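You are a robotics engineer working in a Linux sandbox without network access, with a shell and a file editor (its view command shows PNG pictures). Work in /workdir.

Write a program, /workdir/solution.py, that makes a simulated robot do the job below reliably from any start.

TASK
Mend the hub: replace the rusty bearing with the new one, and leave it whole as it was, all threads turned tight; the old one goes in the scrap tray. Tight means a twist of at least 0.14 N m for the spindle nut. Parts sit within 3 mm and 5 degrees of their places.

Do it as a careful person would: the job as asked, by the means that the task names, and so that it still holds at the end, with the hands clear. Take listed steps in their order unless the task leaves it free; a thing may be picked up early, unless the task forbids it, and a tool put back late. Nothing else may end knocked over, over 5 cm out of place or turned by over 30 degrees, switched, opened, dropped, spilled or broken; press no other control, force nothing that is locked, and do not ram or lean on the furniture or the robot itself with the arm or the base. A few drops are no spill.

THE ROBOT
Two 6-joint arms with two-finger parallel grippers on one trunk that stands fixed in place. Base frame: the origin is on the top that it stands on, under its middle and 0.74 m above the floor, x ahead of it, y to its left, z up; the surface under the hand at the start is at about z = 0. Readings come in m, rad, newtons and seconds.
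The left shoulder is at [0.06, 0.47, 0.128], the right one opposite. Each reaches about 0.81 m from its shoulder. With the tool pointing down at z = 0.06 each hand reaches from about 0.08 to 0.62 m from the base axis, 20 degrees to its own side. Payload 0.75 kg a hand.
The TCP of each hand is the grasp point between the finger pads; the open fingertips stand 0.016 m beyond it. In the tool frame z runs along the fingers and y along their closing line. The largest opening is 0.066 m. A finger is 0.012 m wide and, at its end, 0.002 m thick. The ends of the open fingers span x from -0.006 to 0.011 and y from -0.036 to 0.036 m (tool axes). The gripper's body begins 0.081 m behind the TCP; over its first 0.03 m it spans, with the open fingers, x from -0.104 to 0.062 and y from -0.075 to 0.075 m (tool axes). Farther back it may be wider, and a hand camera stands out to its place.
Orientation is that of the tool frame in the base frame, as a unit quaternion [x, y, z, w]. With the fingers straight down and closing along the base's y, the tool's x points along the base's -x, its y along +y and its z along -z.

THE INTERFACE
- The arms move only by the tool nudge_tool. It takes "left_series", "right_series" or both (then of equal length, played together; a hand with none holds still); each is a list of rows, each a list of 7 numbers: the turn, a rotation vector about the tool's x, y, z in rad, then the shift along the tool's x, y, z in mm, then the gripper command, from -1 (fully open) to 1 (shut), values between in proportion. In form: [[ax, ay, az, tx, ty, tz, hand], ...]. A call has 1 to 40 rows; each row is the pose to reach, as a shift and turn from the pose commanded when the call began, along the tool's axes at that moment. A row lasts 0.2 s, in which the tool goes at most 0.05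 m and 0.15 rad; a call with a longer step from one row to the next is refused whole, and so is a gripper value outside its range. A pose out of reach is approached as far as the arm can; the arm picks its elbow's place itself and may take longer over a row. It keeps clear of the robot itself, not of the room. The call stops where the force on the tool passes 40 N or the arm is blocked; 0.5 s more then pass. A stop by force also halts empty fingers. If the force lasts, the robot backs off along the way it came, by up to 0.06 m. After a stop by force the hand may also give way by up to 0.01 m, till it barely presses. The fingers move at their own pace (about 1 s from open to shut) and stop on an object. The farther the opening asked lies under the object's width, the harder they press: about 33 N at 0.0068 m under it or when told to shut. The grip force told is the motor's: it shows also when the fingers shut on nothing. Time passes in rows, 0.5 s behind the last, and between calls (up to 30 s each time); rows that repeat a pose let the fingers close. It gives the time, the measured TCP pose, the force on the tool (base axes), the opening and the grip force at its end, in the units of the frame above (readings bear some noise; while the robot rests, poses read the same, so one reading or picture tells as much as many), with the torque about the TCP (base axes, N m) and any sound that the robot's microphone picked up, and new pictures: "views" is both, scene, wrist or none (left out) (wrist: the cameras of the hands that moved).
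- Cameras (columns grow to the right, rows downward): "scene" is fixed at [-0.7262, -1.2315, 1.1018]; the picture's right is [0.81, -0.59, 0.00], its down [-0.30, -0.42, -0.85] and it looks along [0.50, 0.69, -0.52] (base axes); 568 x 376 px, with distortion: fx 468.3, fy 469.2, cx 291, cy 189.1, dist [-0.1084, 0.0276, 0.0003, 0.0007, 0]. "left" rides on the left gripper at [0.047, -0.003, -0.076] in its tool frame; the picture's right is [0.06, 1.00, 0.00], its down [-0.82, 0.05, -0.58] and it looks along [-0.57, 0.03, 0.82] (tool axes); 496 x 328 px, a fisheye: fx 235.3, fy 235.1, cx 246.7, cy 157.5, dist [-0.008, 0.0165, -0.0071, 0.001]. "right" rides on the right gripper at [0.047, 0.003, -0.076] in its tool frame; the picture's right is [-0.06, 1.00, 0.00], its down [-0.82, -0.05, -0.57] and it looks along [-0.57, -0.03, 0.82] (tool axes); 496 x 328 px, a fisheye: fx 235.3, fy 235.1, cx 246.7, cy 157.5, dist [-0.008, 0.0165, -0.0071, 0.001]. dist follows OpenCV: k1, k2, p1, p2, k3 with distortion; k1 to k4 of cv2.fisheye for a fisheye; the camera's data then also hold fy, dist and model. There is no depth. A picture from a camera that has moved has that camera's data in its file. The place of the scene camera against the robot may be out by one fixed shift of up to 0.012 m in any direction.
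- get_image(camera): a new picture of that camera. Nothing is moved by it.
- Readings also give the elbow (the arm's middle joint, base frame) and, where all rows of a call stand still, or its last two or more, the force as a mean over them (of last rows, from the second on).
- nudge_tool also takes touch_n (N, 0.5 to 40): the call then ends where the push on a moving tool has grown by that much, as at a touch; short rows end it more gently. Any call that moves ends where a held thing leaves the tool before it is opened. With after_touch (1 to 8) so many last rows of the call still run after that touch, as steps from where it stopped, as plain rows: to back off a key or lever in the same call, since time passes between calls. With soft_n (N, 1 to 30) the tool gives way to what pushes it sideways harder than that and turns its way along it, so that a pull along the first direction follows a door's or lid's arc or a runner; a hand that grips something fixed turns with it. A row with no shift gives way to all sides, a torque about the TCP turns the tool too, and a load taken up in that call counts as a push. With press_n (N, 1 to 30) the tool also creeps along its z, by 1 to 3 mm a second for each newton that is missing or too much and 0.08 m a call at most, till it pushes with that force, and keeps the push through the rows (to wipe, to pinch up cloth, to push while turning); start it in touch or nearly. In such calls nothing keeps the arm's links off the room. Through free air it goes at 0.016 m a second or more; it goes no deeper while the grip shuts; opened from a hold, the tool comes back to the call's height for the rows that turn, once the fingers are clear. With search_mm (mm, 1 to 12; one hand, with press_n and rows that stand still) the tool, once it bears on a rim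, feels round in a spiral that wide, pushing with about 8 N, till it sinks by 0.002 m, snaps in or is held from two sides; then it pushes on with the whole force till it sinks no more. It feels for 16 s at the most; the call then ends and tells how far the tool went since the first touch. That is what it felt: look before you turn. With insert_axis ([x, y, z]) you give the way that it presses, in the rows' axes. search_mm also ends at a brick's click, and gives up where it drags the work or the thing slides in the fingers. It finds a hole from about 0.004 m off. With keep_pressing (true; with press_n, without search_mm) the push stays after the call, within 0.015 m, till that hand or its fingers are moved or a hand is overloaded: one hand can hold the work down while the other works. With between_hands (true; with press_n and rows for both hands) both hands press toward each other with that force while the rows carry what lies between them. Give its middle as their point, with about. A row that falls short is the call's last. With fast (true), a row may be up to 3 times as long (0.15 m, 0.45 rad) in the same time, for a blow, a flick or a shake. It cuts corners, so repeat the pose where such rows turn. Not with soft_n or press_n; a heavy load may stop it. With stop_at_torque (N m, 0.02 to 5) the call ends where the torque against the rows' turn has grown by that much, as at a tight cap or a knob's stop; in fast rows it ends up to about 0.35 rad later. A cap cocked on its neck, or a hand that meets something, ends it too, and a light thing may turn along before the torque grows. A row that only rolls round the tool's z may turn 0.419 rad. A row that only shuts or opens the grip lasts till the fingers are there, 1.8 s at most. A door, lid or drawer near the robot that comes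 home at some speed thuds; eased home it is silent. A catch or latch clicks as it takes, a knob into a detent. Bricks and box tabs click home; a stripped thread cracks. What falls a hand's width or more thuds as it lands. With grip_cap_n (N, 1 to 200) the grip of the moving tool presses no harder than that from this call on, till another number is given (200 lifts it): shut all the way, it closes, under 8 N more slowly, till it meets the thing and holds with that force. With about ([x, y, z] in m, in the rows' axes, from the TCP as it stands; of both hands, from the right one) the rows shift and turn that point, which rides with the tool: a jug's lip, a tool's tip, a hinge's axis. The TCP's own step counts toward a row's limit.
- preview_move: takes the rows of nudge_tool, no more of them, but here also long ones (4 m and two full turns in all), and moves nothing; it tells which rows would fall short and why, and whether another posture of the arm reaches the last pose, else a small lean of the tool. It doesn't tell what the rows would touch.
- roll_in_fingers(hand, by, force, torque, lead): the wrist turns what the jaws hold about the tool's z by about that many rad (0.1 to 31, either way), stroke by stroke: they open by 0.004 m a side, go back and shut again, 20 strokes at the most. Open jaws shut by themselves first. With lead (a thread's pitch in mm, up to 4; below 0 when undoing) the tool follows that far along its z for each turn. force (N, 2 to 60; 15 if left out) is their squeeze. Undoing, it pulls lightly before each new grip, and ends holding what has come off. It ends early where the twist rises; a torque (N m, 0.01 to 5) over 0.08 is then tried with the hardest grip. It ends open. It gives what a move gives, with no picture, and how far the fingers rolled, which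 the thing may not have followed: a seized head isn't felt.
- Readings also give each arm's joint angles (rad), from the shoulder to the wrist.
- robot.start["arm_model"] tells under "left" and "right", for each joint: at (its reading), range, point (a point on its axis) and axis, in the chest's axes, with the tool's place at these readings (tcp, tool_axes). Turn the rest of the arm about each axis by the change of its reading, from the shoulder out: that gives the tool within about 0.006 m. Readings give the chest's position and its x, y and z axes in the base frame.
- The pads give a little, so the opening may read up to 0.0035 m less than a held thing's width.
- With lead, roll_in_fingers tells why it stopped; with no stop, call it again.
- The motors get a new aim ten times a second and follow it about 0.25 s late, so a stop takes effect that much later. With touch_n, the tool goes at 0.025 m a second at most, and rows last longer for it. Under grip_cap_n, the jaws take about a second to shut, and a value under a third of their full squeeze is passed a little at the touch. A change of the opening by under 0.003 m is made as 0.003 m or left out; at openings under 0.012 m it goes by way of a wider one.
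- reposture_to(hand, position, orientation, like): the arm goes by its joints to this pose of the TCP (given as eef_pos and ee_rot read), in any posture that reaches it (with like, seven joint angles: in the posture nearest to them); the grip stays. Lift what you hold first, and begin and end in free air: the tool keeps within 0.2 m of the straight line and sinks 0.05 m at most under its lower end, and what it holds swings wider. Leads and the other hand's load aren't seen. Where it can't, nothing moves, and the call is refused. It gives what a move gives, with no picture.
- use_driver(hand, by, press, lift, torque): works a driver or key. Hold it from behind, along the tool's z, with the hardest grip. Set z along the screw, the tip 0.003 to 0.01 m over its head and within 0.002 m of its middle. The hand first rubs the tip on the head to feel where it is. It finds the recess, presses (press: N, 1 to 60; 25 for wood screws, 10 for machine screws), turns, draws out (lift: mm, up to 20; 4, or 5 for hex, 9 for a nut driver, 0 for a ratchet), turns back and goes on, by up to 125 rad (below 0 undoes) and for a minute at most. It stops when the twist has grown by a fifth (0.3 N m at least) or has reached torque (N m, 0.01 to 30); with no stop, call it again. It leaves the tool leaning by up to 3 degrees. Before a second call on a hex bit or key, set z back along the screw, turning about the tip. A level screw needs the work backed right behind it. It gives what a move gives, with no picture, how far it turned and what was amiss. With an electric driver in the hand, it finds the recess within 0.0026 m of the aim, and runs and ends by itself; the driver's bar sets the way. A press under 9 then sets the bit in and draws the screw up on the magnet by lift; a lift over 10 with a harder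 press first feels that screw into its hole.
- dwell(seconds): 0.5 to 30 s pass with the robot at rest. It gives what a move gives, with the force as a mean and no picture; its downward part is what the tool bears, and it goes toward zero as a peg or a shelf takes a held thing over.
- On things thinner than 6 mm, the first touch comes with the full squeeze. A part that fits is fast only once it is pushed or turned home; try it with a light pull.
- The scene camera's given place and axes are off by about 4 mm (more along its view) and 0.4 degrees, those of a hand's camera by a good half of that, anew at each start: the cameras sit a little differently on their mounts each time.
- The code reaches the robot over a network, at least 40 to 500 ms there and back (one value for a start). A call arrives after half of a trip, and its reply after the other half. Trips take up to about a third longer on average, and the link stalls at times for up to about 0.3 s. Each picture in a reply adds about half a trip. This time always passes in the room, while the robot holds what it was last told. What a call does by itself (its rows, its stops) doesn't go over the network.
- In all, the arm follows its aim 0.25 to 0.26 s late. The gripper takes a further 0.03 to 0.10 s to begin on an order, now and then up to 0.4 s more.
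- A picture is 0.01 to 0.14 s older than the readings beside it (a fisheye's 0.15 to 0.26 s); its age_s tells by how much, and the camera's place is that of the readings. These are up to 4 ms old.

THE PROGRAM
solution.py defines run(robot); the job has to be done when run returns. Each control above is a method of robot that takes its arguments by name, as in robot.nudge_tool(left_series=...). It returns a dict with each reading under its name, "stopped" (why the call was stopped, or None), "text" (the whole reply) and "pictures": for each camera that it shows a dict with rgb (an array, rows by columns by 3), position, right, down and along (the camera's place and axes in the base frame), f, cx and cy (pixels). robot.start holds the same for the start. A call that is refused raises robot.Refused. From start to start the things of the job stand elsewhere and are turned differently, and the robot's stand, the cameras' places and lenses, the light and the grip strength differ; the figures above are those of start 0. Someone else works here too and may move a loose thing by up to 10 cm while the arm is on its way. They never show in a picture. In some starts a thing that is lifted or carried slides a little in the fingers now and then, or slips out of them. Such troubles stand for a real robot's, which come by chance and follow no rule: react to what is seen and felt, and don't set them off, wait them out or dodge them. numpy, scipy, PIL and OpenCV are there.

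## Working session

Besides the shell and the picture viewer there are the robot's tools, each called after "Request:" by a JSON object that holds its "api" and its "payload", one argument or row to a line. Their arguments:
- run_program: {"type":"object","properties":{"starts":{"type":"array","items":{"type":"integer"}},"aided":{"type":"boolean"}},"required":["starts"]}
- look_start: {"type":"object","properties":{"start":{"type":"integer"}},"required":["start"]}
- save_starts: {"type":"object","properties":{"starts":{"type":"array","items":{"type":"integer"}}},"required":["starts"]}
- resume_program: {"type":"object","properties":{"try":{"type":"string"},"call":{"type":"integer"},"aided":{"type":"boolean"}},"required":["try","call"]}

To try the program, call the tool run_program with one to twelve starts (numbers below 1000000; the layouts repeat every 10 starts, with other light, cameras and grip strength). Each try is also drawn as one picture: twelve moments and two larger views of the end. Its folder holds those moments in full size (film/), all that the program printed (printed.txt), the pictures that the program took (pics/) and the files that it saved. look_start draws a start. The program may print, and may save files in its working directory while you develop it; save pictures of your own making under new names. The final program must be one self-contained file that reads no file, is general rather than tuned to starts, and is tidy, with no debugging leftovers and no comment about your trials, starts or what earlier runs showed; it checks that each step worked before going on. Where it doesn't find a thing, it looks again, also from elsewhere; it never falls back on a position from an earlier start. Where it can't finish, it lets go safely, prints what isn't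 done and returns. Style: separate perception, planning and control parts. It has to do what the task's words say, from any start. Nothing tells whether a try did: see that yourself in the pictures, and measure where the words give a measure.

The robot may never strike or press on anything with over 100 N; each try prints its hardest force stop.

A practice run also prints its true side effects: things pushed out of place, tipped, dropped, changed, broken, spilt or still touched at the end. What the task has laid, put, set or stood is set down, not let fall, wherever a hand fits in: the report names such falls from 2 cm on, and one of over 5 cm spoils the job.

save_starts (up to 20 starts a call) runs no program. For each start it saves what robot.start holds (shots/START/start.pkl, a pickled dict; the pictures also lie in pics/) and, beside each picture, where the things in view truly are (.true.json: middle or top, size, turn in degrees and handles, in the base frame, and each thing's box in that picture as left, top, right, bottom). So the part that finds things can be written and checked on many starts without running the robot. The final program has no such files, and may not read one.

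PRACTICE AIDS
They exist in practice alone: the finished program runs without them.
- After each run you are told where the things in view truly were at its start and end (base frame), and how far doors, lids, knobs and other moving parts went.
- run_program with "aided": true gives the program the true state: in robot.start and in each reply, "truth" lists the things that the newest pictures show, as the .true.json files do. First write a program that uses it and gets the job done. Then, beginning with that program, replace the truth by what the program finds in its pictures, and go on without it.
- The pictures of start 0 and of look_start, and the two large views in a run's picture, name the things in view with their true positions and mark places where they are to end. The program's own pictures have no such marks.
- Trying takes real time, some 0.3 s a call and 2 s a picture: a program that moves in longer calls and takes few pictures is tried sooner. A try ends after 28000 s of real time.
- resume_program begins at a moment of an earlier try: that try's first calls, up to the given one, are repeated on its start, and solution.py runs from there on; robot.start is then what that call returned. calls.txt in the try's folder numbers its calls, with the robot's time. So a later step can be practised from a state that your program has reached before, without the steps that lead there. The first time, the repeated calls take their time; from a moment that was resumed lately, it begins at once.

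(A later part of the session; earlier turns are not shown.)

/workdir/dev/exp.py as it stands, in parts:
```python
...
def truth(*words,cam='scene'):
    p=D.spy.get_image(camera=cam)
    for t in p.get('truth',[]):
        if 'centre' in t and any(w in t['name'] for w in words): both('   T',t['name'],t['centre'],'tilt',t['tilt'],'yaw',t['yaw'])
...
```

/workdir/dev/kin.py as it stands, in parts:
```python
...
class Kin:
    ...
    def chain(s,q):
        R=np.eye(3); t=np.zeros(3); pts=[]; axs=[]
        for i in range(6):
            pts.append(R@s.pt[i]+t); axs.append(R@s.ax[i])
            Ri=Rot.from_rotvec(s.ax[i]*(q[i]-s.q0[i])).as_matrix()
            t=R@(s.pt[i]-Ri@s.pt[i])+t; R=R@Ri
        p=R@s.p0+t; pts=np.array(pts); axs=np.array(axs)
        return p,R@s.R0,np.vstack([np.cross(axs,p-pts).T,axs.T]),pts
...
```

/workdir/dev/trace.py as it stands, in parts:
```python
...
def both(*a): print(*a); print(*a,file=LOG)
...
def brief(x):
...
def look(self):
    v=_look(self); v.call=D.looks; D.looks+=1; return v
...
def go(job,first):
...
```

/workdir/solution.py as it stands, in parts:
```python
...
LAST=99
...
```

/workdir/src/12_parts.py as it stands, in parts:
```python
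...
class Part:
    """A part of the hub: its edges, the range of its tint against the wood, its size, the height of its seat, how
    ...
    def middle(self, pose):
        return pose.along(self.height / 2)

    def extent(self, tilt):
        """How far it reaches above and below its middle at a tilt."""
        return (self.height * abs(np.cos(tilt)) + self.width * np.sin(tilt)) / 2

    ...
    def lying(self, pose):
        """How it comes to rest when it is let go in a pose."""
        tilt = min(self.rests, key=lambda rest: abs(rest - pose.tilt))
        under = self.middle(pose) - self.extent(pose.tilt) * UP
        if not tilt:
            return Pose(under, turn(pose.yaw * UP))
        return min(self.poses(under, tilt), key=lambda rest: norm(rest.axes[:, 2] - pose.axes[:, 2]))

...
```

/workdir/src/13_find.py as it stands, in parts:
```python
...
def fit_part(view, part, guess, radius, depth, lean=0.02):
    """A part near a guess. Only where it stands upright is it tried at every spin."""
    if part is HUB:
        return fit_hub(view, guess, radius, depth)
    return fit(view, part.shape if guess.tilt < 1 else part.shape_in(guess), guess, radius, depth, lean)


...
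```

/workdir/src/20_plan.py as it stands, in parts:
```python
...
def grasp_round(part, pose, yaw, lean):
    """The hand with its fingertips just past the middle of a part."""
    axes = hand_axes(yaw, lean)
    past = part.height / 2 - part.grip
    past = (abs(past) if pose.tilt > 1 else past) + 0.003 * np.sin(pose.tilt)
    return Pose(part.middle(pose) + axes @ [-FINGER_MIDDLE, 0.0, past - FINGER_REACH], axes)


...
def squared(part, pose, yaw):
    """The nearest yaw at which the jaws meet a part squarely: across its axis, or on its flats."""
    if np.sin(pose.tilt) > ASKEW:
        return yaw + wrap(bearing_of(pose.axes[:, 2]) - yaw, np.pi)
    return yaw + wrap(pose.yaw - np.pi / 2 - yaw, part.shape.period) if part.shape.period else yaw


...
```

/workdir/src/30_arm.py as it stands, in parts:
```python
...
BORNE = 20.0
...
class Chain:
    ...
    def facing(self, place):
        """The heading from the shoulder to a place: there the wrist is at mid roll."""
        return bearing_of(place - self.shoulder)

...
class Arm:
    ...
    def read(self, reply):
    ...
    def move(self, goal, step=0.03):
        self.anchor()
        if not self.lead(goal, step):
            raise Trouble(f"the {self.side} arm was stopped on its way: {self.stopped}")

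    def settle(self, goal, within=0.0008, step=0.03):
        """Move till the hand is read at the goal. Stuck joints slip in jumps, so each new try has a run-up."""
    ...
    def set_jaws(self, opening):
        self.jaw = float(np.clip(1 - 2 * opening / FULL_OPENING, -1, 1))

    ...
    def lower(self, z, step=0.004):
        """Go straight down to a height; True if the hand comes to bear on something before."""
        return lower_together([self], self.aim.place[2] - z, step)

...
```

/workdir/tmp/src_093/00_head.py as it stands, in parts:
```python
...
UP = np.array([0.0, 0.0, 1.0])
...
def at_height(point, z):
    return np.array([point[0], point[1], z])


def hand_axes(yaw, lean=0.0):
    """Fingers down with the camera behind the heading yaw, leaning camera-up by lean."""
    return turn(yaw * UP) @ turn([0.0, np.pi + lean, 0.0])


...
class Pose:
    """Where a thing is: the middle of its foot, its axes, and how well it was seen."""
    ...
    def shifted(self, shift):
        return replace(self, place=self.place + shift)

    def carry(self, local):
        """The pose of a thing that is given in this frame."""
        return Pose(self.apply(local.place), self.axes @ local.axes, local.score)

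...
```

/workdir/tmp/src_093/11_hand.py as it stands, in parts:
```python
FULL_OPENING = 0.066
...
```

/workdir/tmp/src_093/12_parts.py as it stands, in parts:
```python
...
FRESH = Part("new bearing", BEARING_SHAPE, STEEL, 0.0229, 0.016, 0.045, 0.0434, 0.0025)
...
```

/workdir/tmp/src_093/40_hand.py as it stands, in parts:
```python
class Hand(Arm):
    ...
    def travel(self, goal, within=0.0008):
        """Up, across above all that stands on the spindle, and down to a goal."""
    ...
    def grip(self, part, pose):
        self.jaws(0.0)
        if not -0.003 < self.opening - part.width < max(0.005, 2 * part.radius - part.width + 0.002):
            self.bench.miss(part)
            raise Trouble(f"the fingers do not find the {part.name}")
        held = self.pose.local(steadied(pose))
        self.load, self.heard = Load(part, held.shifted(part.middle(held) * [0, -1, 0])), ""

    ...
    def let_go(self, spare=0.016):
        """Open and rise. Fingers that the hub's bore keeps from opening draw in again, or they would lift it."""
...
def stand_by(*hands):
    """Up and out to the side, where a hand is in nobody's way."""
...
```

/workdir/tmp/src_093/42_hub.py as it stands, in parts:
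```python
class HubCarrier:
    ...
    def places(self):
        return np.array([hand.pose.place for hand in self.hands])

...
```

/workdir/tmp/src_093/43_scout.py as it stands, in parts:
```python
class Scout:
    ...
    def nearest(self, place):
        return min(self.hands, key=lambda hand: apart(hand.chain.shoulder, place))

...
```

```bash
cd /workdir && awk '/=== step 17/{exit} {print}' runs/095_start110/trace.txt | grep -v -E '^ *[0-9]+ +(\.\. |\. settle|> gauge|> draw_up|!! None|> reaches|< reaches)' | awk '$1>=565' | cut -c1-170 | head -90; echo; awk '/=== step 17/{exit} {print}' runs/096_start110/trace.txt | awk '$1>=572' | cut -c1-170
```

```text
=== step 16 after call 535 fit the outer bearing
 567     < survey (   )
 567     ~ find_upright pic 567 P([120.4 -88.9   0. ] tilt 0.0 yaw 0 s0.34) 
 567     > find_changes (   ) outer bearing arr
 567     < find_changes ([335.0, 210.0, 0.0] [80.0, 295.0, 0.0] [-5.0, 205.0, 0.0] [75.0, 195.0, 0.0])
 567     > examine outer bearing (P([335. 210.   0.] tilt 0.0 yaw 0 s0.00) P([327.4 210.   17.4] tilt 7 0.02 0.012
 577      ~ fit_twice pic 577 P([317.2 220.1  15.8] tilt 72.3 yaw 39 s0.57) uter bearing d[-7.8  4.1  6.8] t72 y-163.0
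 577     < examine P([317.2 220.1  15.8] tilt 72.3 yaw 39 s0.57)
 577 Mishap: the outer bearing is not in its place.
 577  > recover outer bearing
 583   > locate outer bearing
 583    > examine outer bearing (P([323.1 224.8  -1.6] tilt 0.0 yaw 0 s0.00) P([315.5 224.8  15.7] til 0.02 0.012
 593     ~ fit_twice pic 593 P([317.2 221.2  15.5] tilt 72.4 yaw 39 s0.52) uter bearing d[-7.8  5.2  6.5] t72 y-163.0
 593    < examine P([317.2 221.2  15.5] tilt 72.4 yaw 39 s0.52)
 593  > mount outer bearing
 593   > fetch outer bearing
 593    > take outer bearing
 593     > reach_for outer bearing
 593      > grasps left outer bearing P([317.2 221.2  15.5] tilt 72.4 yaw 39 s0.52) 0.0562 ()
 593      < grasps ((-2.454 0.3) (0.687 -0.75) (-2.454 0.6) (0.687 -0.35))
 603      ~ fit pic 603 P([317.9 215.3  13.9] tilt 72.3 yaw 40 s0.61) uter bearing d[-7.1 -0.7  4.9] t72 y-163.0
 609      ~ fit pic 609 P([318.9 214.9  14.5] tilt 72.3 yaw 40 s0.56) uter bearing d[-6.1 -1.1  5.5] t72 y-163.0
 614     < reach_for P([318.9 214.9  14.5] tilt 72.3 yaw 40 s0.56)
 615     . jaws n1  l [323.1 216.2  26.6] off[ 2.6 -0.   0.2] F[ 1. -2.  7.] Tz0.09 w0.0369
 617       W small outer bearing [0.329, 0.213, 0.038] tilt 71 yaw -160.0 was [0.325, 0.216, 0.017] -163.0
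 617       ~ fit_held pic 617 P([322.8 212.5  36.3] tilt 71.6 yaw 37 s0.65) uter bearing d[-6.2 -0.5  6.3] t71 y-160.0
 617    > park
 617     > set_down [200.0, 290.0, 0.0]
 626      . lower n5 True l [205.1 294.2  28.6] off[ 1.6 -0.8  3.6] F[ 1.  3. 12.] Tz-0.21 w0.0369
 626      > let_go
 628       . jaws n1  l [205.3 295.1  28.7] off[0.2 0.9 0.1] F[ 0.  0. -5.] Tz0.11 w0.0529
 629    > take outer bearing
 629     > reach_for outer bearing
 629      > grasps left outer bearing P([205.8 295.6  19. ] tilt 72.2 yaw -122 s0.00) 0.0562 ()
 629      < grasps ((-2.124 0) (1.018 0) (-2.124 0.3) (1.018 0.3))
 635      W small outer bearing [0.205, 0.314, 0.008] tilt 0 yaw 78.0 was [0.329, 0.213, 0.038] -160.0
 635      ~ fit pic 635 P([188.1 296.8  18.9] tilt 72.2 yaw -124 s0.29) 
 635 Mishap: the outer bearing is not where it was.
 635  > recover outer bearing
 640   > locate outer bearing
 640    > examine outer bearing (P([201.8 289.1   1.6] tilt 0.0 yaw 0 s0.00) P([194.2 289.1  19. ] til 0.02 0.012
 650     ~ fit_twice pic 650 P([201.9 313.    0.4] tilt 0.1 yaw 0 s0.43) uter bearing d[-3.1 -1.   0.4] t0 y78.0
 650    < examine P([201.9 313.    0.4] tilt 0.1 yaw 0 s0.43)
 650    > see_studs
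 655     ~ fit_hub pic 655 P([141.3  52.8  40.2] tilt 0.4 yaw -41 s0.60) new bearing d[ 1.3  2.8 -4.8] t0 y157.0 | aring spacer d[  1.3   2.8 -20.8] t0 y-76.0 | our-stud 
 655    > survey
 665    < survey (   )
 665    ~ find_upright pic 665 P([198.3 317.    0. ] tilt 0.0 yaw -0 s0.55) uter bearing d[-6.7  3.   0. ] t0 y78.0
 665    > find_changes (   ) outer bearing arr
 665    < find_changes ([205.0, 315.0, 0.0] [85.0, 295.0, 0.0] [170.0, 105.0, 0.0] [5.0, 295.0, 0.0])
 665    > examine outer bearing (P([205. 315.   0.] tilt 0.0 yaw 0 s0.00) P([197.4 315.   17.4] tilt 7 0.02 0.012
 675     ~ fit_twice pic 675 P([205.1 312.4  -4. ] tilt 0.2 yaw -0 s0.60) uter bearing d[ 0.1 -1.6 -4. ] t0 y78.0
 675    < examine P([205.1 312.4  -4. ] tilt 0.2 yaw -0 s0.60)
 675  > mount outer bearing
 675   > fetch outer bearing
 675    > take outer bearing
 675     > reach_for outer bearing
 675      > grasps left outer bearing P([205.1 312.4  -4. ] tilt 0.0 yaw -0 s0.60) 0.0562 (arr)
 675      < grasps ((-1.35 0) (-1.088 0) (0.745 0) (0.221 0))
 681      ~ fit pic 681 P([205.  311.1  -4.9] tilt 0.1 yaw -0 s0.65) uter bearing d[ 0.  -2.9 -4.9] t0 y78.0
 683      ~ fit pic 683 P([205.4 311.1  -4.4] tilt 0.1 yaw -0 s0.59) uter bearing d[ 0.4 -2.9 -4.4] t0 y78.0
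 684     < reach_for P([205.4 311.1  -4.4] tilt 0.1 yaw -0 s0.59)
 685     . jaws n1  l [205.7 309.2  21.9] off[-0.2  0.5 -0.2] F[-1.  1. 12.] Tz-0.01 w0.0364
 687       W small outer bearing [0.204, 0.315, 0.026] tilt 0 yaw 78.0 was [0.205, 0.314, 0.008] 78.0
 687       ~ fit_held pic 687 P([203.5 311.7  13.6] tilt 0.2 yaw 0 s0.57) uter bearing d[-0.5 -3.3 -4.4] t0 y78.0
 687   < fetch left
 687   > slide_on
 687    > bring_over 0.131
 692      W small outer bearing [0.139, 0.052, 0.144] tilt 1 yaw 78.0 was [0.204, 0.315, 0.026] 78.0
 692      ~ fit_held pic 692 P([140.2  51.1 133.2] tilt 0.8 yaw -2 s0.63) uter bearing d[ 1.2 -0.9 -2.8] t1 y78.0
 697    > slide_down 0.104 0
 706     . lower n9 False l [141.   48.9 131.6] off[ 0.3 -1.6  2. ] F[ 1. -6.  7.] Tz-0.04 w0.0363
 706    > let_go 0.005
 708     . jaws n1  l [141.1  48.8 131.7] off[ 0.1 -0.1  0.1] F[-1.  2. -1.] Tz0.02 w0.0413
 709   > confirm left outer bearing
 709    > see_seat left outer bearing
 711     W small outer bearing [0.14, 0.05, 0.098] tilt 0 yaw 79.0 was [0.139, 0.052, 0.144] 78.0
 711     ~ fit pic 711 P([141.5  53.1   0.4] tilt 0.4 yaw 0 s0.49) 
 711     ~ fit pic 711 P([140.9  51.2  87.8] tilt 0.3 yaw -0 s0.80) uter bearing d[ 0.9  1.2 -2.2] t0 y79.0
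 711    < see_seat P([140.9  51.2  87.8] tilt 0.3 yaw -0 s0.80)

=== step 16 after call 535 fit the outer bearing
 573      . settle n2  l [143.4  49.3 136.3] off[0.1 0.3 0.5] F[ 1. -1.  5.] Tz0.01 w0.0560
 573     < reach_for P([141.5  51.  109.2] tilt 0.0 yaw -0 s0.63)
 574     . jaws n1  l [143.2  49.5 132.9] off[-0.1  0.5 -2.9] F[ 2. -5.  5.] Tz-0.02 w0.0363
 574     > draw_up
 575        .. l [142.9  49.3 138.6] off[-0.3 -0.2  1.7] F[ 2. -8. -3.] Tz-0.04 w0.0363
 576        .. l [142.9  49.1 140.5] off[-0.3 -0.4 -0.4] F[ 1. -1. -9.] Tz0.00 w0.0363
 577        .. l [142.7  49.  145.1] off[-0.5 -0.5  0.2] F[ 0. -0. -7.] Tz0.01 w0.0363
 578      > gauge
 579       W small outer bearing [0.14, 0.051, 0.142] tilt 1 yaw -90.0 was [0.141, 0.051, 0.12] -90.0
 579       ~ fit_held pic 579 P([141.5  51.3 132.9] tilt 0.3 yaw -0 s0.65) uter bearing d[ 1.5  0.3 -1.1] t1 y-90.0
 579   < fetch left
 579   > slide_on
 579    > bring_over 0.131
 583     . settle n1  l [139.4  50.6 155.2] off[-0.9  0.5 -0.2] F[ 0. -2.  4.] Tz0.02 w0.0361
 583     > gauge
 584      W small outer bearing [0.139, 0.052, 0.14] tilt 0 yaw -123.0 was [0.14, 0.051, 0.142] -90.0
 584      ~ fit_held pic 584 P([139.1  52.8 130.9] tilt 0.5 yaw -30 s0.61) uter bearing d[ 0.1  0.8 -1.1] t0 y-123.0
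 589     . settle n5  l [140.2  50.5 155.4] off[-0.2  0.4 -0.1] F[ 0. -2.  5.] Tz-0.03 w0.0361
 589    > slide_down 0.104 0
 590       .. l [140.3  49.9 152.1] off[-0.1 -0.2 -0.4] F[ 0. -2.  6.] Tz-0.01 w0.0361
 591       .. l [140.5  49.8 148.7] off[ 0.1 -0.3 -0.8] F[-0. -2.  5.] Tz0.01 w0.0361
 592       .. l [140.4  50.1 146.2] off[-0.  -0.  -0.3] F[-0. -2.  4.] Tz0.01 w0.0361
 593       .. l [141.   49.  143.5] off[ 0.6 -1.1 -0. ] F[ 1. -5.  5.] Tz-0.03 w0.0361
 594       .. l [141.   49.  140.5] off[ 0.6 -1.1 -0. ] F[ 0. -2.  5.] Tz-0.01 w0.0361
 595       .. l [141.1  49.  138.1] off[ 0.7 -1.1  0.6] F[ 1. -3.  6.] Tz0.00 w0.0361
 596       .. l [140.8  48.8 135. ] off[ 0.4 -1.3  0.5] F[-0. -4.  6.] Tz-0.01 w0.0361
 597       .. l [140.8  48.9 132. ] off[ 0.4 -1.2  0.5] F[ 1. -4.  5.] Tz0.01 w0.0361
 598       .. l [140.9  48.8 129.4] off[ 0.5 -1.3  0.9] F[ 2. -4.  6.] Tz-0.02 w0.0361
 598     . lower n9 False l [140.9  48.8 129.4] off[ 0.5 -1.3  0.9] F[ 2. -4.  6.] Tz-0.02 w0.0361
 598    > let_go 0.005
 600     . jaws n1  l [141.   48.4 129.9] off[ 0.1 -0.4  0.5] F[-0. -0. -2.] Tz-0.01 w0.0411
 601   > confirm left outer bearing
 601    > see_seat left outer bearing
 602     . settle n1  l [141.3  49.4 160.4] off[ 0.6 -0.3  0.4] F[ 1. -4.  5.] Tz-0.08 w0.0660
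 603     W small outer bearing [0.14, 0.05, 0.098] tilt 0 yaw -123.0 was [0.139, 0.052, 0.14] -123.0
 603     ~ fit pic 603 P([141.2  53.4   0.4] tilt 0.5 yaw -1 s0.44) 
 603     ~ fit pic 603 P([140.7  51.2  87.8] tilt 0.3 yaw -0 s0.83) uter bearing d[ 0.7  1.2 -2.2] t0 y-123.0
 603    < see_seat P([140.7  51.2  87.8] tilt 0.3 yaw -0 s0.83)
```

```bash
cd /workdir && sed -n '/^def go/,/^def run/p' dev/trace.py | cut -c1-200; grep "=== step 13" runs/094_start109/trace.txt; cat > tmp/e_tip.py <<'E'
def flip(job,hand,pose,l0,l1,spot,yaw):
    part=FRESH
    hand.set_jaws(FULL_OPENING)
    g=grasp_round(part,pose,yaw,l0)
    if pose.tilt<1: g=g.shifted(0.0035*UP)
    hand.travel(g.shifted(0.05*UP),0.002)
    pose=fit_part(hand.look(),part,pose,0.02,0.01); both('fit',brief(pose))
    g=grasp_round(part,pose,yaw,l0)
    if pose.tilt<1: g=g.shifted(0.0035*UP)
    hand.settle(g,step=0.01); hand.grip(part,pose); hand.move(hand.pose.shifted(0.06*UP))
    axes=hand_axes(yaw,l1); t=Pose(spot,axes).carry(hand.load.pose).tilt; both('tilt',np.degrees(t))
    goal=Pose(spot+part.extent(t)*UP-axes@part.middle(hand.load.pose),axes)
    hand.settle(goal.shifted(0.03*UP),0.003); hand.lower(goal.place[2]-0.01); hand.let_go(); truth('new',cam=hand.side)
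    return part.lying(job.bench.places[part])
def exp(job):
    global LAST
    b=job.bench; hand=job.scout.nearest(b.places[FRESH].place); p=b.places[FRESH]; spot=at_height(p.place,0)
    stand_by(*job.hands)
    yaw=hand.chain.facing(spot)
    q=flip(job,hand,p,-0.85,0.85,spot,yaw)
    if MODE==2: q=flip(job,hand,q,-0.6,0.65,spot,squared(FRESH,q,yaw))
    b.places[FRESH]=p; stand_by(*job.hands); LAST=13; go(job,13)
MODE=1
E
python3 dev/exp.py 094_start109 13 tmp/e_tip.py
```

```text
def go(job,first):
    try:
        for i,(words,step,part) in enumerate(job.steps()):
            if i<first: continue
            if i>LAST: break
            with open('state_%02d.pkl'%i,'wb') as f: _P(f).dump((i,D.calls,job))
            print('=== step',i,'after call',D.calls,words,file=LOG)
            job.attempt(step,part)
        else: job.stop()
        both('=== finished',D.calls)
    except Trouble as t:
        both('=== TROUBLE',i,D.calls,t); job.stop()
    except Exception: both('=== CRASH',traceback.format_exc())
    finally: pickle.dump(D.log,open('fits.pkl','wb'))
def run(robot):
=== step 13 after call 326 fit the new bearing
```

Request:
{"api": "resume_program", "payload": {
  "try": "094_start109",
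  "call": 326,
  "aided": true
}}

```text
start 109: the program ran to its end; ended at 605 s after 13 calls; force stops 0; side effects: hub inner is still touched; picture: runs/097_start109/film.png
truly, at the start (base frame, m): new bearing middle [0.158, -0.238, 0.008], turned -88.0 degrees; four-stud hub middle [0.14, 0.05, 0.076], turned -90.0 degrees; red grease cap middle [0.14, 0.05, 0.125], turned -90.0 degrees; scrap tray top [0.194, 0.287, 0.004], turned -74.0 degrees; hub leaflet middle [0.393, 0.109, 0.133], turned -90.0 degrees; scrap tray middle [0.194, 0.287, 0.014], turned -74.0 degrees
truly, at the end (base frame, m): new bearing middle [0.153, -0.241, 0.071], turned 1.0 degrees; bearing spacer middle [0.193, 0.167, 0.014], turned -81.0 degrees; four-stud hub middle [0.152, -0.095, 0.036], turned -90.0 degrees; small outer bearing middle [0.153, -0.095, 0.058], turned -81.0 degrees; spindle washer middle [0.064, 0.254, 0.002], turned -100.0 degrees; spindle nut middle [-0.005, 0.176, 0.008], turned 89.0 degrees; red grease cap middle [0.074, 0.177, 0.018], turned 126.0 degrees; rusty bearing middle [0.19, 0.295, 0.012], turned -83.0 degrees; scrap tray top [0.194, 0.287, 0.004], turned -74.0 degrees; scrap tray middle [0.194, 0.287, 0.014], turned -74.0 degrees; hub leaflet middle [0.393, 0.109, 0.133], turned -90.0 degrees
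fit P([ 156.  -239.4   -2.7] tilt 0.7 yaw 0 s0.69)
tilt 97.0497189765591
=== CRASH )
    ~~~~~~~~~~~^^^^^^^^^^^^^^^^^^^^^^^^^^^^^
  File "solution.py", line 2360, in g
    try: r=f(*a,**k)
           ~^^^^^^^^
  File "solution.py", line 1260, in settle
    raise Trouble(f"the {self.side} hand does not get to its place")
<run_path>.Trouble: the right hand does not get to its place
```

```bash
cd /workdir && sed -i 's/yaw=hand.chain.facing(spot)$/yaw=hand.chain.facing(spot)-1.4/' tmp/e_tip.py && python3 dev/exp.py 094_start109 13 tmp/e_tip.py
```

```text
(no output)
```

Request:
{"api": "resume_program", "payload": {
  "try": "094_start109",
  "call": 326,
  "aided": true
}}

```text
start 109: the program ran to its end; ended at 595 s after 10 calls; force stops 0; side effects: hub inner is still touched; picture: runs/098_start109/film.png
truly, at the start (base frame, m): new bearing middle [0.158, -0.238, 0.008], turned -88.0 degrees; four-stud hub middle [0.14, 0.05, 0.076], turned -90.0 degrees; red grease cap middle [0.14, 0.05, 0.125], turned -90.0 degrees; scrap tray top [0.194, 0.287, 0.004], turned -74.0 degrees; hub leaflet middle [0.393, 0.109, 0.133], turned -90.0 degrees; scrap tray middle [0.194, 0.287, 0.014], turned -74.0 degrees
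truly, at the end (base frame, m): new bearing middle [0.161, -0.239, 0.008], turned -87.0 degrees; bearing spacer middle [0.193, 0.167, 0.014], turned -81.0 degrees; four-stud hub middle [0.151, -0.096, 0.036], turned -92.0 degrees; small outer bearing middle [0.152, -0.096, 0.058], turned -83.0 degrees; spindle washer middle [0.064, 0.254, 0.002], turned -100.0 degrees; spindle nut middle [-0.005, 0.176, 0.008], turned 89.0 degrees; red grease cap middle [0.074, 0.177, 0.018], turned 126.0 degrees; rusty bearing middle [0.19, 0.295, 0.012], turned -83.0 degrees; scrap tray top [0.194, 0.287, 0.004], turned -74.0 degrees; scrap tray middle [0.194, 0.287, 0.014], turned -74.0 degrees; hub leaflet middle [0.393, 0.109, 0.133], turned -90.0 degrees
fit P([ 143.2 -252.5   -6.7] tilt 0.2 yaw -0 s0.38)
=== CRASH hand.settle(g,step=0.01); hand.grip(part,pose); hand.move(hand.pose.shifted(0.06*UP))
                              ~~~~~~~~~^^^^^^^^^^^
  File "solution.py", line 1417, in grip
    raise Trouble(f"the fingers do not find the {part.name}")
<run_path>.Trouble: the fingers do not find the new bearing
```

```bash
cd /workdir && python3 - <<'E'
s=open('tmp/e_tip.py').read()
s=s.replace("yaw=hand.chain.facing(spot)-1.4","yaw=hand.chain.facing(spot); spot=np.array([0.24,-0.27,0.0])").replace("axes=hand_axes(yaw,l1)","axes=hand_axes(hand.chain.facing(spot)-1.5,l1)").replace("hand.pose.shifted(0.06*UP))","hand.pose.shifted(0.09*UP))")
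s=s.replace("-0.85,0.85,spot","-0.85,0.95,spot")
open('tmp/e_tip.py','w').write(s)
E
python3 dev/exp.py 094_start109 13 tmp/e_tip.py
```

```text
(no output)
```

Request:
{"api": "resume_program", "payload": {
  "try": "094_start109",
  "call": 326,
  "aided": true
}}

```text
start 109: the program ran to its end; ended at 1069 s after 269 calls; force stops 0; side effects: none; picture: runs/099_start109/film.png
truly, at the start (base frame, m): new bearing middle [0.158, -0.238, 0.008], turned -88.0 degrees; four-stud hub middle [0.14, 0.05, 0.076], turned -90.0 degrees; red grease cap middle [0.14, 0.05, 0.125], turned -90.0 degrees; scrap tray top [0.194, 0.287, 0.004], turned -74.0 degrees; hub leaflet middle [0.393, 0.109, 0.133], turned -90.0 degrees; scrap tray middle [0.194, 0.287, 0.014], turned -74.0 degrees
truly, at the end (base frame, m): new bearing middle [0.14, 0.05, 0.053], turned 165.0 degrees; bearing spacer middle [0.193, 0.167, 0.014], turned -81.0 degrees; four-stud hub middle [0.151, -0.096, 0.036], turned -92.0 degrees; small outer bearing middle [0.152, -0.096, 0.058], turned -83.0 degrees; spindle washer middle [0.064, 0.254, 0.002], turned -100.0 degrees; spindle nut middle [-0.005, 0.176, 0.008], turned 89.0 degrees; red grease cap middle [0.074, 0.177, 0.018], turned 126.0 degrees; rusty bearing middle [0.19, 0.295, 0.012], turned -83.0 degrees; scrap tray top [0.194, 0.287, 0.004], turned -74.0 degrees; hub leaflet middle [0.393, 0.109, 0.133], turned -90.0 degrees; scrap tray middle [0.194, 0.287, 0.014], turned -74.0 degrees
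fit P([ 155.8 -239.8   -2.8] tilt 0.6 yaw -0 s0.64)
tilt 102.8302762879545
   T new bearing [0.275, -0.298, 0.008] tilt 180 yaw -22.0
357 Mishap: the new bearing is not where it was.
413 Mishap: the right hand does not get to its place.
471 Mishap: the fingers do not find the new bearing.
544 Mishap: the new bearing is not where it was.
=== finished 595
```

```bash
cd /workdir && grep -v -E '^ *[0-9]+ +(\.\. |> gauge|> draw_up|!! None|> reaches|< reaches|> examine|< examine|> survey|< survey|> find_ch|> take|> reach_for|> mount|> fetch)' runs/099_start109/trace.txt | awk '$1>=357' | cut -c1-150 | head -120
```

```text
fit P([ 155.8 -239.8   -2.8] tilt 0.6 yaw -0 s0.64)
tilt 102.8302762879545
   T new bearing [0.275, -0.298, 0.008] tilt 180 yaw -22.0
=== step 13 after call 351 fit the new bearing
 357      ~ fit pic 357 P([ 117.2 -258.9    3.2] tilt 0.1 yaw -0 s0.11) 
 357 Mishap: the new bearing is not where it was.
 357  > recover new bearing
 362   > locate new bearing
 366     . settle n1  r [ 154.  -253.1   87.9] off[ 0.5 -0.5  0.7] F[-0.  1.  5.] Tz0.01 w0.0659
 371     . settle n1  r [ 109.9 -239.1   87.5] off[-1.7 -0.1  0.3] F[0. 1. 5.] Tz0.07 w0.0659
 372     ~ fit_twice pic 372 P([ 126.2 -263.9   26.3] tilt 72.2 yaw -20 s0.03) 
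 382    ~ find_upright pic 382 P([ 274.5 -311.2    0. ] tilt 0.0 yaw -0 s0.35) new bearing d[ -0.5 -13.2   0. ] t180 y-22.0
 382    < find_changes ([260.0, -315.0, 0.0] [200.0, 190.0, 0.0] [200.0, 325.0, 0.0] [215.0, 150.0, 0.0])
 386     . settle n1  r [ 268.9 -295.4   87.8] off[ 0.6 -0.8  0.6] F[0. 1. 6.] Tz0.06 w0.0659
 391     . settle n1  r [ 250.9 -335.6   88.2] off[-0.8 -0.3  1. ] F[2. 0. 6.] Tz0.03 w0.0659
 392     ~ fit_twice pic 392 P([ 272.8 -296.1   11.4] tilt 0.4 yaw -180 s0.49) new bearing d[-2.2  1.9 11.4] t180 y-22.0
 392      > grasps right new bearing P([ 272.8 -296.1   11.4] tilt 0.4 yaw -180 s0.49) 0.0638 (arr)
 392      < grasps ((2.517 0.3) (-1.41 -0.75) (2.779 0.3) (3.041 0.3))
 401      . settle n5  r [ 276.8 -290.6   74.1] off[8.4 2.3 2.7] F[0. 2. 6.] Tz-0.08 w0.0659
 402      ~ fit pic 402 P([ 269.5 -297.7    4.2] tilt 0.4 yaw -180 s0.50) new bearing d[-5.5  0.3  4.2] t180 y-22.0
 407      . settle n5  r [ 271.8 -292.    32. ] off[6.7 2.4 2.8] F[-1.  1.  6.] Tz-0.11 w0.0659
 408      ~ fit pic 408 P([ 269.7 -298.7    4.3] tilt 0.5 yaw -180 s0.55) new bearing d[-5.3 -0.7  4.3] t180 y-22.0
 413 Mishap: the right hand does not get to its place.
 413  > recover new bearing
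 418   > locate new bearing
 422     . settle n1  r [ 285.9 -278.9   83.1] off[ 0.2 -0.7  0.7] F[1. 0. 5.] Tz0.00 w0.0659
 427     . settle n1  r [ 260.3 -315.3   83.7] off[ 0.3 -1.4  1.3] F[-1.  0.  6.] Tz0.05 w0.0659
 428     ~ fit_twice pic 428 P([ 270.4 -293.     9.3] tilt 0.3 yaw -180 s0.54) new bearing d[-4.6  5.   9.3] t180 y-22.0
 428      > grasps right new bearing P([ 270.4 -293.     9.3] tilt 0.3 yaw -180 s0.54) 0.0638 (arr arr)
 428      < grasps ((1.223 -0.75) (-0.086 -0.75) (-0.348 -0.75) (-0.61 -0.75))
 433      . settle n1  r [ 269.4 -298.5   70. ] off[ 0.9 -0.5  0.6] F[ 1. -0.  5.] Tz0.30 w0.0659
 434      ~ fit pic 434 P([ 280.7 -301.3   14.2] tilt 0.4 yaw -180 s0.64) new bearing d[ 5.7 -3.3 14.2] t180 y-22.0
 435      . settle n1  r [ 278.3 -305.3   38.8] off[-0.6  1.  -0.6] F[1. 2. 6.] Tz0.27 w0.0659
 436      ~ fit pic 436 P([ 283.7 -301.4   13.3] tilt 1.0 yaw 180 s0.63) new bearing d[ 8.7 -3.4 13.3] t180 y-22.0
 441      . settle n5  r [ 281.3 -306.6   15.8] off[-0.2  0.1  0. ] F[-5. -5. 12.] Tz-0.11 w0.0652
 441     < reach_for P([ 283.7 -301.4   13.3] tilt 1.0 yaw 180 s0.63)
 442     . jaws n1  r [ 282.3 -306.7   15.9] off[0.8 0.  0.1] F[-1. -1.  6.] Tz-0.09 w0.0428
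 444       W new bearing [0.273, -0.3, 0.022] tilt 179 yaw -22.0 was [0.275, -0.298, 0.008] -22.0
 444       ~ fit_held pic 444 P([ 281.3 -303.4   27.3] tilt 1.5 yaw 179 s0.57) new bearing d[ 8.3 -3.4 13.3] t179 y-22.0
 444    > park
 444     > set_down [50.0, -170.0, 0.0]
 448      . settle n1  r [  42.1 -174.9   48.9] off[0.6 0.5 1.9] F[-2.  0.  6.] Tz-0.21 w0.0428
 457      . lower n9 True r [  44.4 -172.9   16.9] off[2.9 2.5 5.9] F[-1. -2. 15.] Tz-0.24 w0.0428
 457      > let_go
 459       . jaws n1  r [  45.6 -172.6   16.8] off[ 1.2  0.3 -0.1] F[-1.  1. -5.] Tz0.16 w0.0587
 460      > grasps right new bearing P([  47.4 -170.4   13.4] tilt 72.3 yaw -154 s0.00) 0.0638 ()
 460      < grasps ((0.462 0) (3.603 0) (0.462 -0.35) (3.603 0.3))
 466      . settle n1  r [  53.5 -167.5  108.6] off[1.5 0.5 1.3] F[-0.  1.  6.] Tz0.07 w0.0659
 467      W new bearing [0.057, -0.157, 0.02] tilt 108 yaw 130.0 was [0.273, -0.3, 0.022] -22.0
 467      ~ fit pic 467 P([  43.6 -164.2   12.4] tilt 72.3 yaw -150 s0.41) new bearing d[-13.4  -7.2   0.4] t108 y130.0
 468      . settle n1  r [  48.3 -162.1   71.8] off[ 0.2 -0.5  0.5] F[1. 1. 5.] Tz0.09 w0.0659
 469      ~ fit pic 469 P([  43.4 -165.6   11.7] tilt 72.2 yaw -150 s0.38) new bearing d[-13.6  -8.6  -0.3] t108 y130.0
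 470      . settle n1  r [  48.  -163.3   16.6] off[ 0.1 -0.3 -0.3] F[-1.  2.  6.] Tz0.02 w0.0659
 470     < reach_for P([  43.4 -165.6   11.7] tilt 72.2 yaw -150 s0.38)
 471     . jaws n1  r [  48.1 -163.4   16.3] off[ 0.2 -0.4 -0.6] F[-0.  0.  8.] Tz0.05 w0.0403
 471 Mishap: the fingers do not find the new bearing.
 471  > recover new bearing
 474   . jaws n1  r [  48.1 -163.7   16.5] off[ 0.  -0.3  0.2] F[ 0. -5. -2.] Tz-0.06 w0.0464
 478   > locate new bearing
 482     . settle n1  r [  44.4 -185.2   75.4] off[0.8 1.  0.4] F[1. 0. 6.] Tz0.07 w0.0659
 487     . settle n1  r [  66.6 -146.6   76.8] off[1.7 1.1 1.8] F[-1.  1.  6.] Tz0.06 w0.0659
 488     ~ fit_twice pic 488 P([  50.7 -164.6   14.1] tilt 72.4 yaw -145 s0.50) new bearing d[-6.3 -6.6  3.1] t108 y130.0
 498    ~ find_upright pic 498 P([0. 0. 0.] tilt 0.0 yaw 0 s0.00) 
 498    < find_changes ([60.0, -150.0, 0.0] [200.0, 190.0, 0.0] [200.0, 325.0, 0.0] [210.0, 145.0, 0.0])
 502     . settle n1  r [  53.3 -170.2   89.1] off[-1.   1.   1.9] F[-0.  1.  6.] Tz0.04 w0.0659
 507     . settle n1  r [  65.4 -128.3   88.9] off[-0.3  0.4  1.7] F[1. 0. 6.] Tz0.04 w0.0659
 508     ~ fit_twice pic 508 P([  46.9 -162.9   20. ] tilt 72.1 yaw -145 s0.48) new bearing d[-10.1  -4.9   9. ] t108 y130.0
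 508      > grasps right new bearing P([  46.9 -162.9   20. ] tilt 72.1 yaw -145 s0.48) 0.0638 (arr)
 508      < grasps ((0.617 0) (0.617 -0.75) (3.759 0.6) (0.617 -0.35))
 513      . settle n1  r [  54.9 -156.5  114.6] off[-0.2  0.5  0.8] F[1. 0. 6.] Tz0.06 w0.0659
 514      ~ fit pic 514 P([  44.  -162.5   19.8] tilt 72.0 yaw -145 s0.53) new bearing d[-13.   -4.5   8.8] t108 y130.0
 515      . settle n1  r [  51.3 -156.9   78. ] off[-0.9 -0.3 -0.7] F[-0.  0.  6.] Tz0.04 w0.0659
 516      ~ fit pic 516 P([  45.5 -163.1   19.4] tilt 72.0 yaw -145 s0.57) new bearing d[-11.5  -5.1   8.4] t108 y130.0
 519      . settle n3  r [  54.2 -157.3   24.1] off[ 0.2 -0.1 -0.7] F[1. 2. 5.] Tz-0.01 w0.0659
 519     < reach_for P([  45.5 -163.1   19.4] tilt 72.0 yaw -145 s0.57)
 520     . jaws n1  r [  54.1 -157.7   23.3] off[ 0.1 -0.5 -1.5] F[ 1. -3.  4.] Tz-0.06 w0.0425
 522       W new bearing [0.058, -0.159, 0.039] tilt 108 yaw 131.0 was [0.057, -0.157, 0.02] 130.0
 522       ~ fit_held pic 522 P([  47.2 -163.    39. ] tilt 71.9 yaw -145 s0.44) new bearing d[-10.8  -4.    8. ] t108 y131.0
 522    > park
 522     > set_down [50.0, -170.0, 0.0]
 527      . settle n2  r [  47.8 -172.2   45.8] off[ 0.3 -0.4 -0.6] F[-3. -0.  6.] Tz-0.27 w0.0425
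 535      . lower n8 True r [  48.9 -169.6   19.2] off[1.4 2.2 4.8] F[-2. -4. 17.] Tz-0.22 w0.0425
 535      > let_go
 537       . jaws n1  r [  49.3 -168.9   19.7] off[0.4 0.7 0.5] F[-0.  3. -0.] Tz0.07 w0.0587
 538      > grasps right new bearing P([  45.5 -170.1   17.2] tilt 72.3 yaw -154 s0.00) 0.0638 ()
 538      < grasps ((0.462 0) (3.603 0) (0.462 -0.35) (3.603 0.3))
 543      . settle n1  r [  55.7 -165.3  112.3] off[1.1 0.3 1.2] F[0. 1. 6.] Tz0.01 w0.0655
 544      W new bearing [0.037, -0.174, 0.008] tilt 0 yaw 156.0 was [0.058, -0.159, 0.039] 131.0
 544      ~ fit pic 544 P([  24.9 -173.2   15.4] tilt 72.3 yaw -154 s0.26) new bearing d[-12.1   0.8  15.4] t0 y156.0
 544 Mishap: the new bearing is not where it was.
 544  > recover new bearing
 549   > locate new bearing
 553     . settle n1  r [  41.6 -185.5   80.5] off[-0.2  0.5  1.7] F[1. 1. 6.] Tz0.05 w0.0655
 558     . settle n1  r [  63.6 -146.4   80.6] off[0.7 1.  1.8] F[-1.  2.  6.] Tz0.05 w0.0655
 559     ~ fit_twice pic 559 P([  33.8 -172.8   -5.2] tilt 0.5 yaw -0 s0.61) new bearing d[-3.2  1.2 -5.2] t0 y156.0
 559      > grasps right new bearing P([  33.8 -172.8   -5.2] tilt 0.0 yaw -0 s0.61) 0.0638 (arr)
 559      < grasps ((1.135 0) (3.491 0) (2.706 0) (4.015 0))
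 564      . settle n1  r [  34.3 -170.4   72.8] off[-0.6  0.   1. ] F[-1.  0.  6.] Tz0.02 w0.0655
 565      ~ fit pic 565 P([  31.6 -173.2   -4.9] tilt 0.2 yaw -0 s0.57) new bearing d[-5.4  0.8 -4.9] t0 y156.0
 566      . settle n1  r [  34.3 -171.4   38.3] off[ 1.6 -0.5  1.1] F[0. 2. 6.] Tz0.03 w0.0655
 567      ~ fit pic 567 P([  32.5 -172.8   -4.4] tilt 0.3 yaw 0 s0.56) new bearing d[-4.5  1.2 -4.4] t0 y156.0
 569      . settle n2  r [  34.1 -170.4   14.1] off[ 0.4 -0.2  0.1] F[-0.  3. 12.] Tz0.02 w0.0655
 569     < reach_for P([  32.5 -172.8   -4.4] tilt 0.3 yaw 0 s0.56)
 570     . jaws n1  r [  39.3 -171.6   13.6] off[ 5.6 -1.4 -0.4] F[ 6.  0. 15.] Tz0.02 w0.0428
 572       W new bearing [0.039, -0.176, 0.026] tilt 1 yaw 153.0 was [0.037, -0.174, 0.008] 156.0
 572       ~ fit_held pic 572 P([  33.7 -175.3   13.9] tilt 0.3 yaw 0 s0.54) new bearing d[-5.3  0.7 -4.1] t1 y153.0
 572   < fetch right
 572   > slide_on
 572    > bring_over 0.131
 576     . settle n1  r [137.4  49.  149. ] off[-1.2 -0.2 -0. ] F[ 4. 24.  4.] Tz-0.01 w0.0428
 577      W new bearing [0.138, 0.048, 0.14] tilt 2 yaw 165.0 was [0.039, -0.176, 0.026] 153.0
 577      ~ fit_held pic 577 P([136.9  45.8 130.3] tilt 0.5 yaw 17 s0.50) new bearing d[-1.1 -2.2 -1.7] t2 y165.0
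 579     . settle n2  r [138.9  49.3 149.3] off[ 0.5  0.  -0.6] F[ 4. 25.  4.] Tz0.00 w0.0428
 580    . settle n1  r [138.9  48.9  87.1] off[ 0.3 -0.3  0.3] F[0. 2. 5.] Tz-0.01 w0.0428
 580    > slide_down 0.045
 590     . lower n10 True r [138.8  51.7  61.9] off[0.2 2.5 5.1] F[ 2. 10. 12.] Tz0.05 w0.0428
 590    > let_go 0.016
 592     . jaws n1  r [138.8  51.7  62.1] off[0.  0.  0.2] F[1. 7. 0.] Tz0.00 w0.0587
 593   > confirm right new bearing
 593    > see_seat right new bearing
```

```bash
cd /workdir && for f in runs/*/trace.txt; do l=$(grep "W four-stud hub" $f | grep -v -E "tilt [0-9] " | tail -1); [ -n "$l" ] && echo "$f $l" | cut -c1-150; done; echo; for f in runs/0{58,63,71,80,83,90,91,94}_*/trace.txt; do grep -H -E "Mishap: (a stud|the hub|the hands were)" $f | head -3 | cut -c1-120; done
```

```text
runs/053_start15/trace.txt  262     W four-stud hub [0.136, 0.022, 0.118] tilt 58 yaw -74.0 was [0.14, 0.052, 0.076] -90.0
runs/054_start0/trace.txt  262     W four-stud hub [0.078, 0.015, 0.059] tilt 122 yaw 96.0 was [0.14, 0.052, 0.076] -90.0
runs/054_start4/trace.txt  465     W four-stud hub [0.088, -0.066, 0.044] tilt 134 yaw 21.0 was [0.087, -0.067, 0.044] 24.0
runs/054_start5/trace.txt  289     W four-stud hub [0.247, -0.137, 0.043] tilt 158 yaw 51.0 was [0.141, 0.05, 0.076] -104.0
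runs/061_start39/trace.txt 2139     W four-stud hub [0.155, -0.142, 0.048] tilt 15 yaw -125.0 was [0.154, -0.143, 0.047] -124.0
runs/071_start6/trace.txt  525     W four-stud hub [0.336, -0.043, 0.036] tilt 180 yaw -90.0 was [0.151, -0.097, 0.057] -92.0
runs/071_start8/trace.txt  829     W four-stud hub [0.037, -0.085, 0.049] tilt 126 yaw 20.0 was [0.037, -0.083, 0.05] 19.0

runs/063_start46/trace.txt: 514 Mishap: a stud of the hub is not in the fingers.
runs/063_start46/trace.txt: 606 Mishap: the hub has slid in the fingers.
runs/063_start46/trace.txt: 681 Mishap: the hub has slid in the fingers.
runs/063_start48/trace.txt: 484 Mishap: a stud of the hub is not in the fingers.
runs/071_start6/trace.txt: 516 Mishap: a stud of the hub is not in the fingers.
runs/071_start6/trace.txt: 567 Mishap: the hub is not to be seen.
runs/071_start6/trace.txt: 619 Mishap: the hub is not to be seen.
runs/071_start7/trace.txt: 526 Mishap: the hub does not go down.
runs/071_start8/trace.txt: 500 Mishap: a stud of the hub is not in the fingers.
runs/071_start8/trace.txt: 550 Mishap: the hub is not to be seen.
runs/071_start8/trace.txt: 602 Mishap: the hub is not to be seen.
runs/083_start71/trace.txt: 264 Mishap: a stud of the hub is not in the fingers.
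runs/091_start95/trace.txt: 288 Mishap: a stud of the hub is not in the fingers.
runs/091_start99/trace.txt: 485 Mishap: a stud of the hub is not in the fingers.
runs/094_start111/trace.txt: 521 Mishap: a stud of the hub is not in the fingers.
```

```bash
cd /workdir
cp -r src tmp/src_100 && SAB="{'*':dict(mean=150,tries=6,seed=3)}" python3 dev/build.py dev
```

```text
built 2473 lines
undefined [] unused [] [] long []
```

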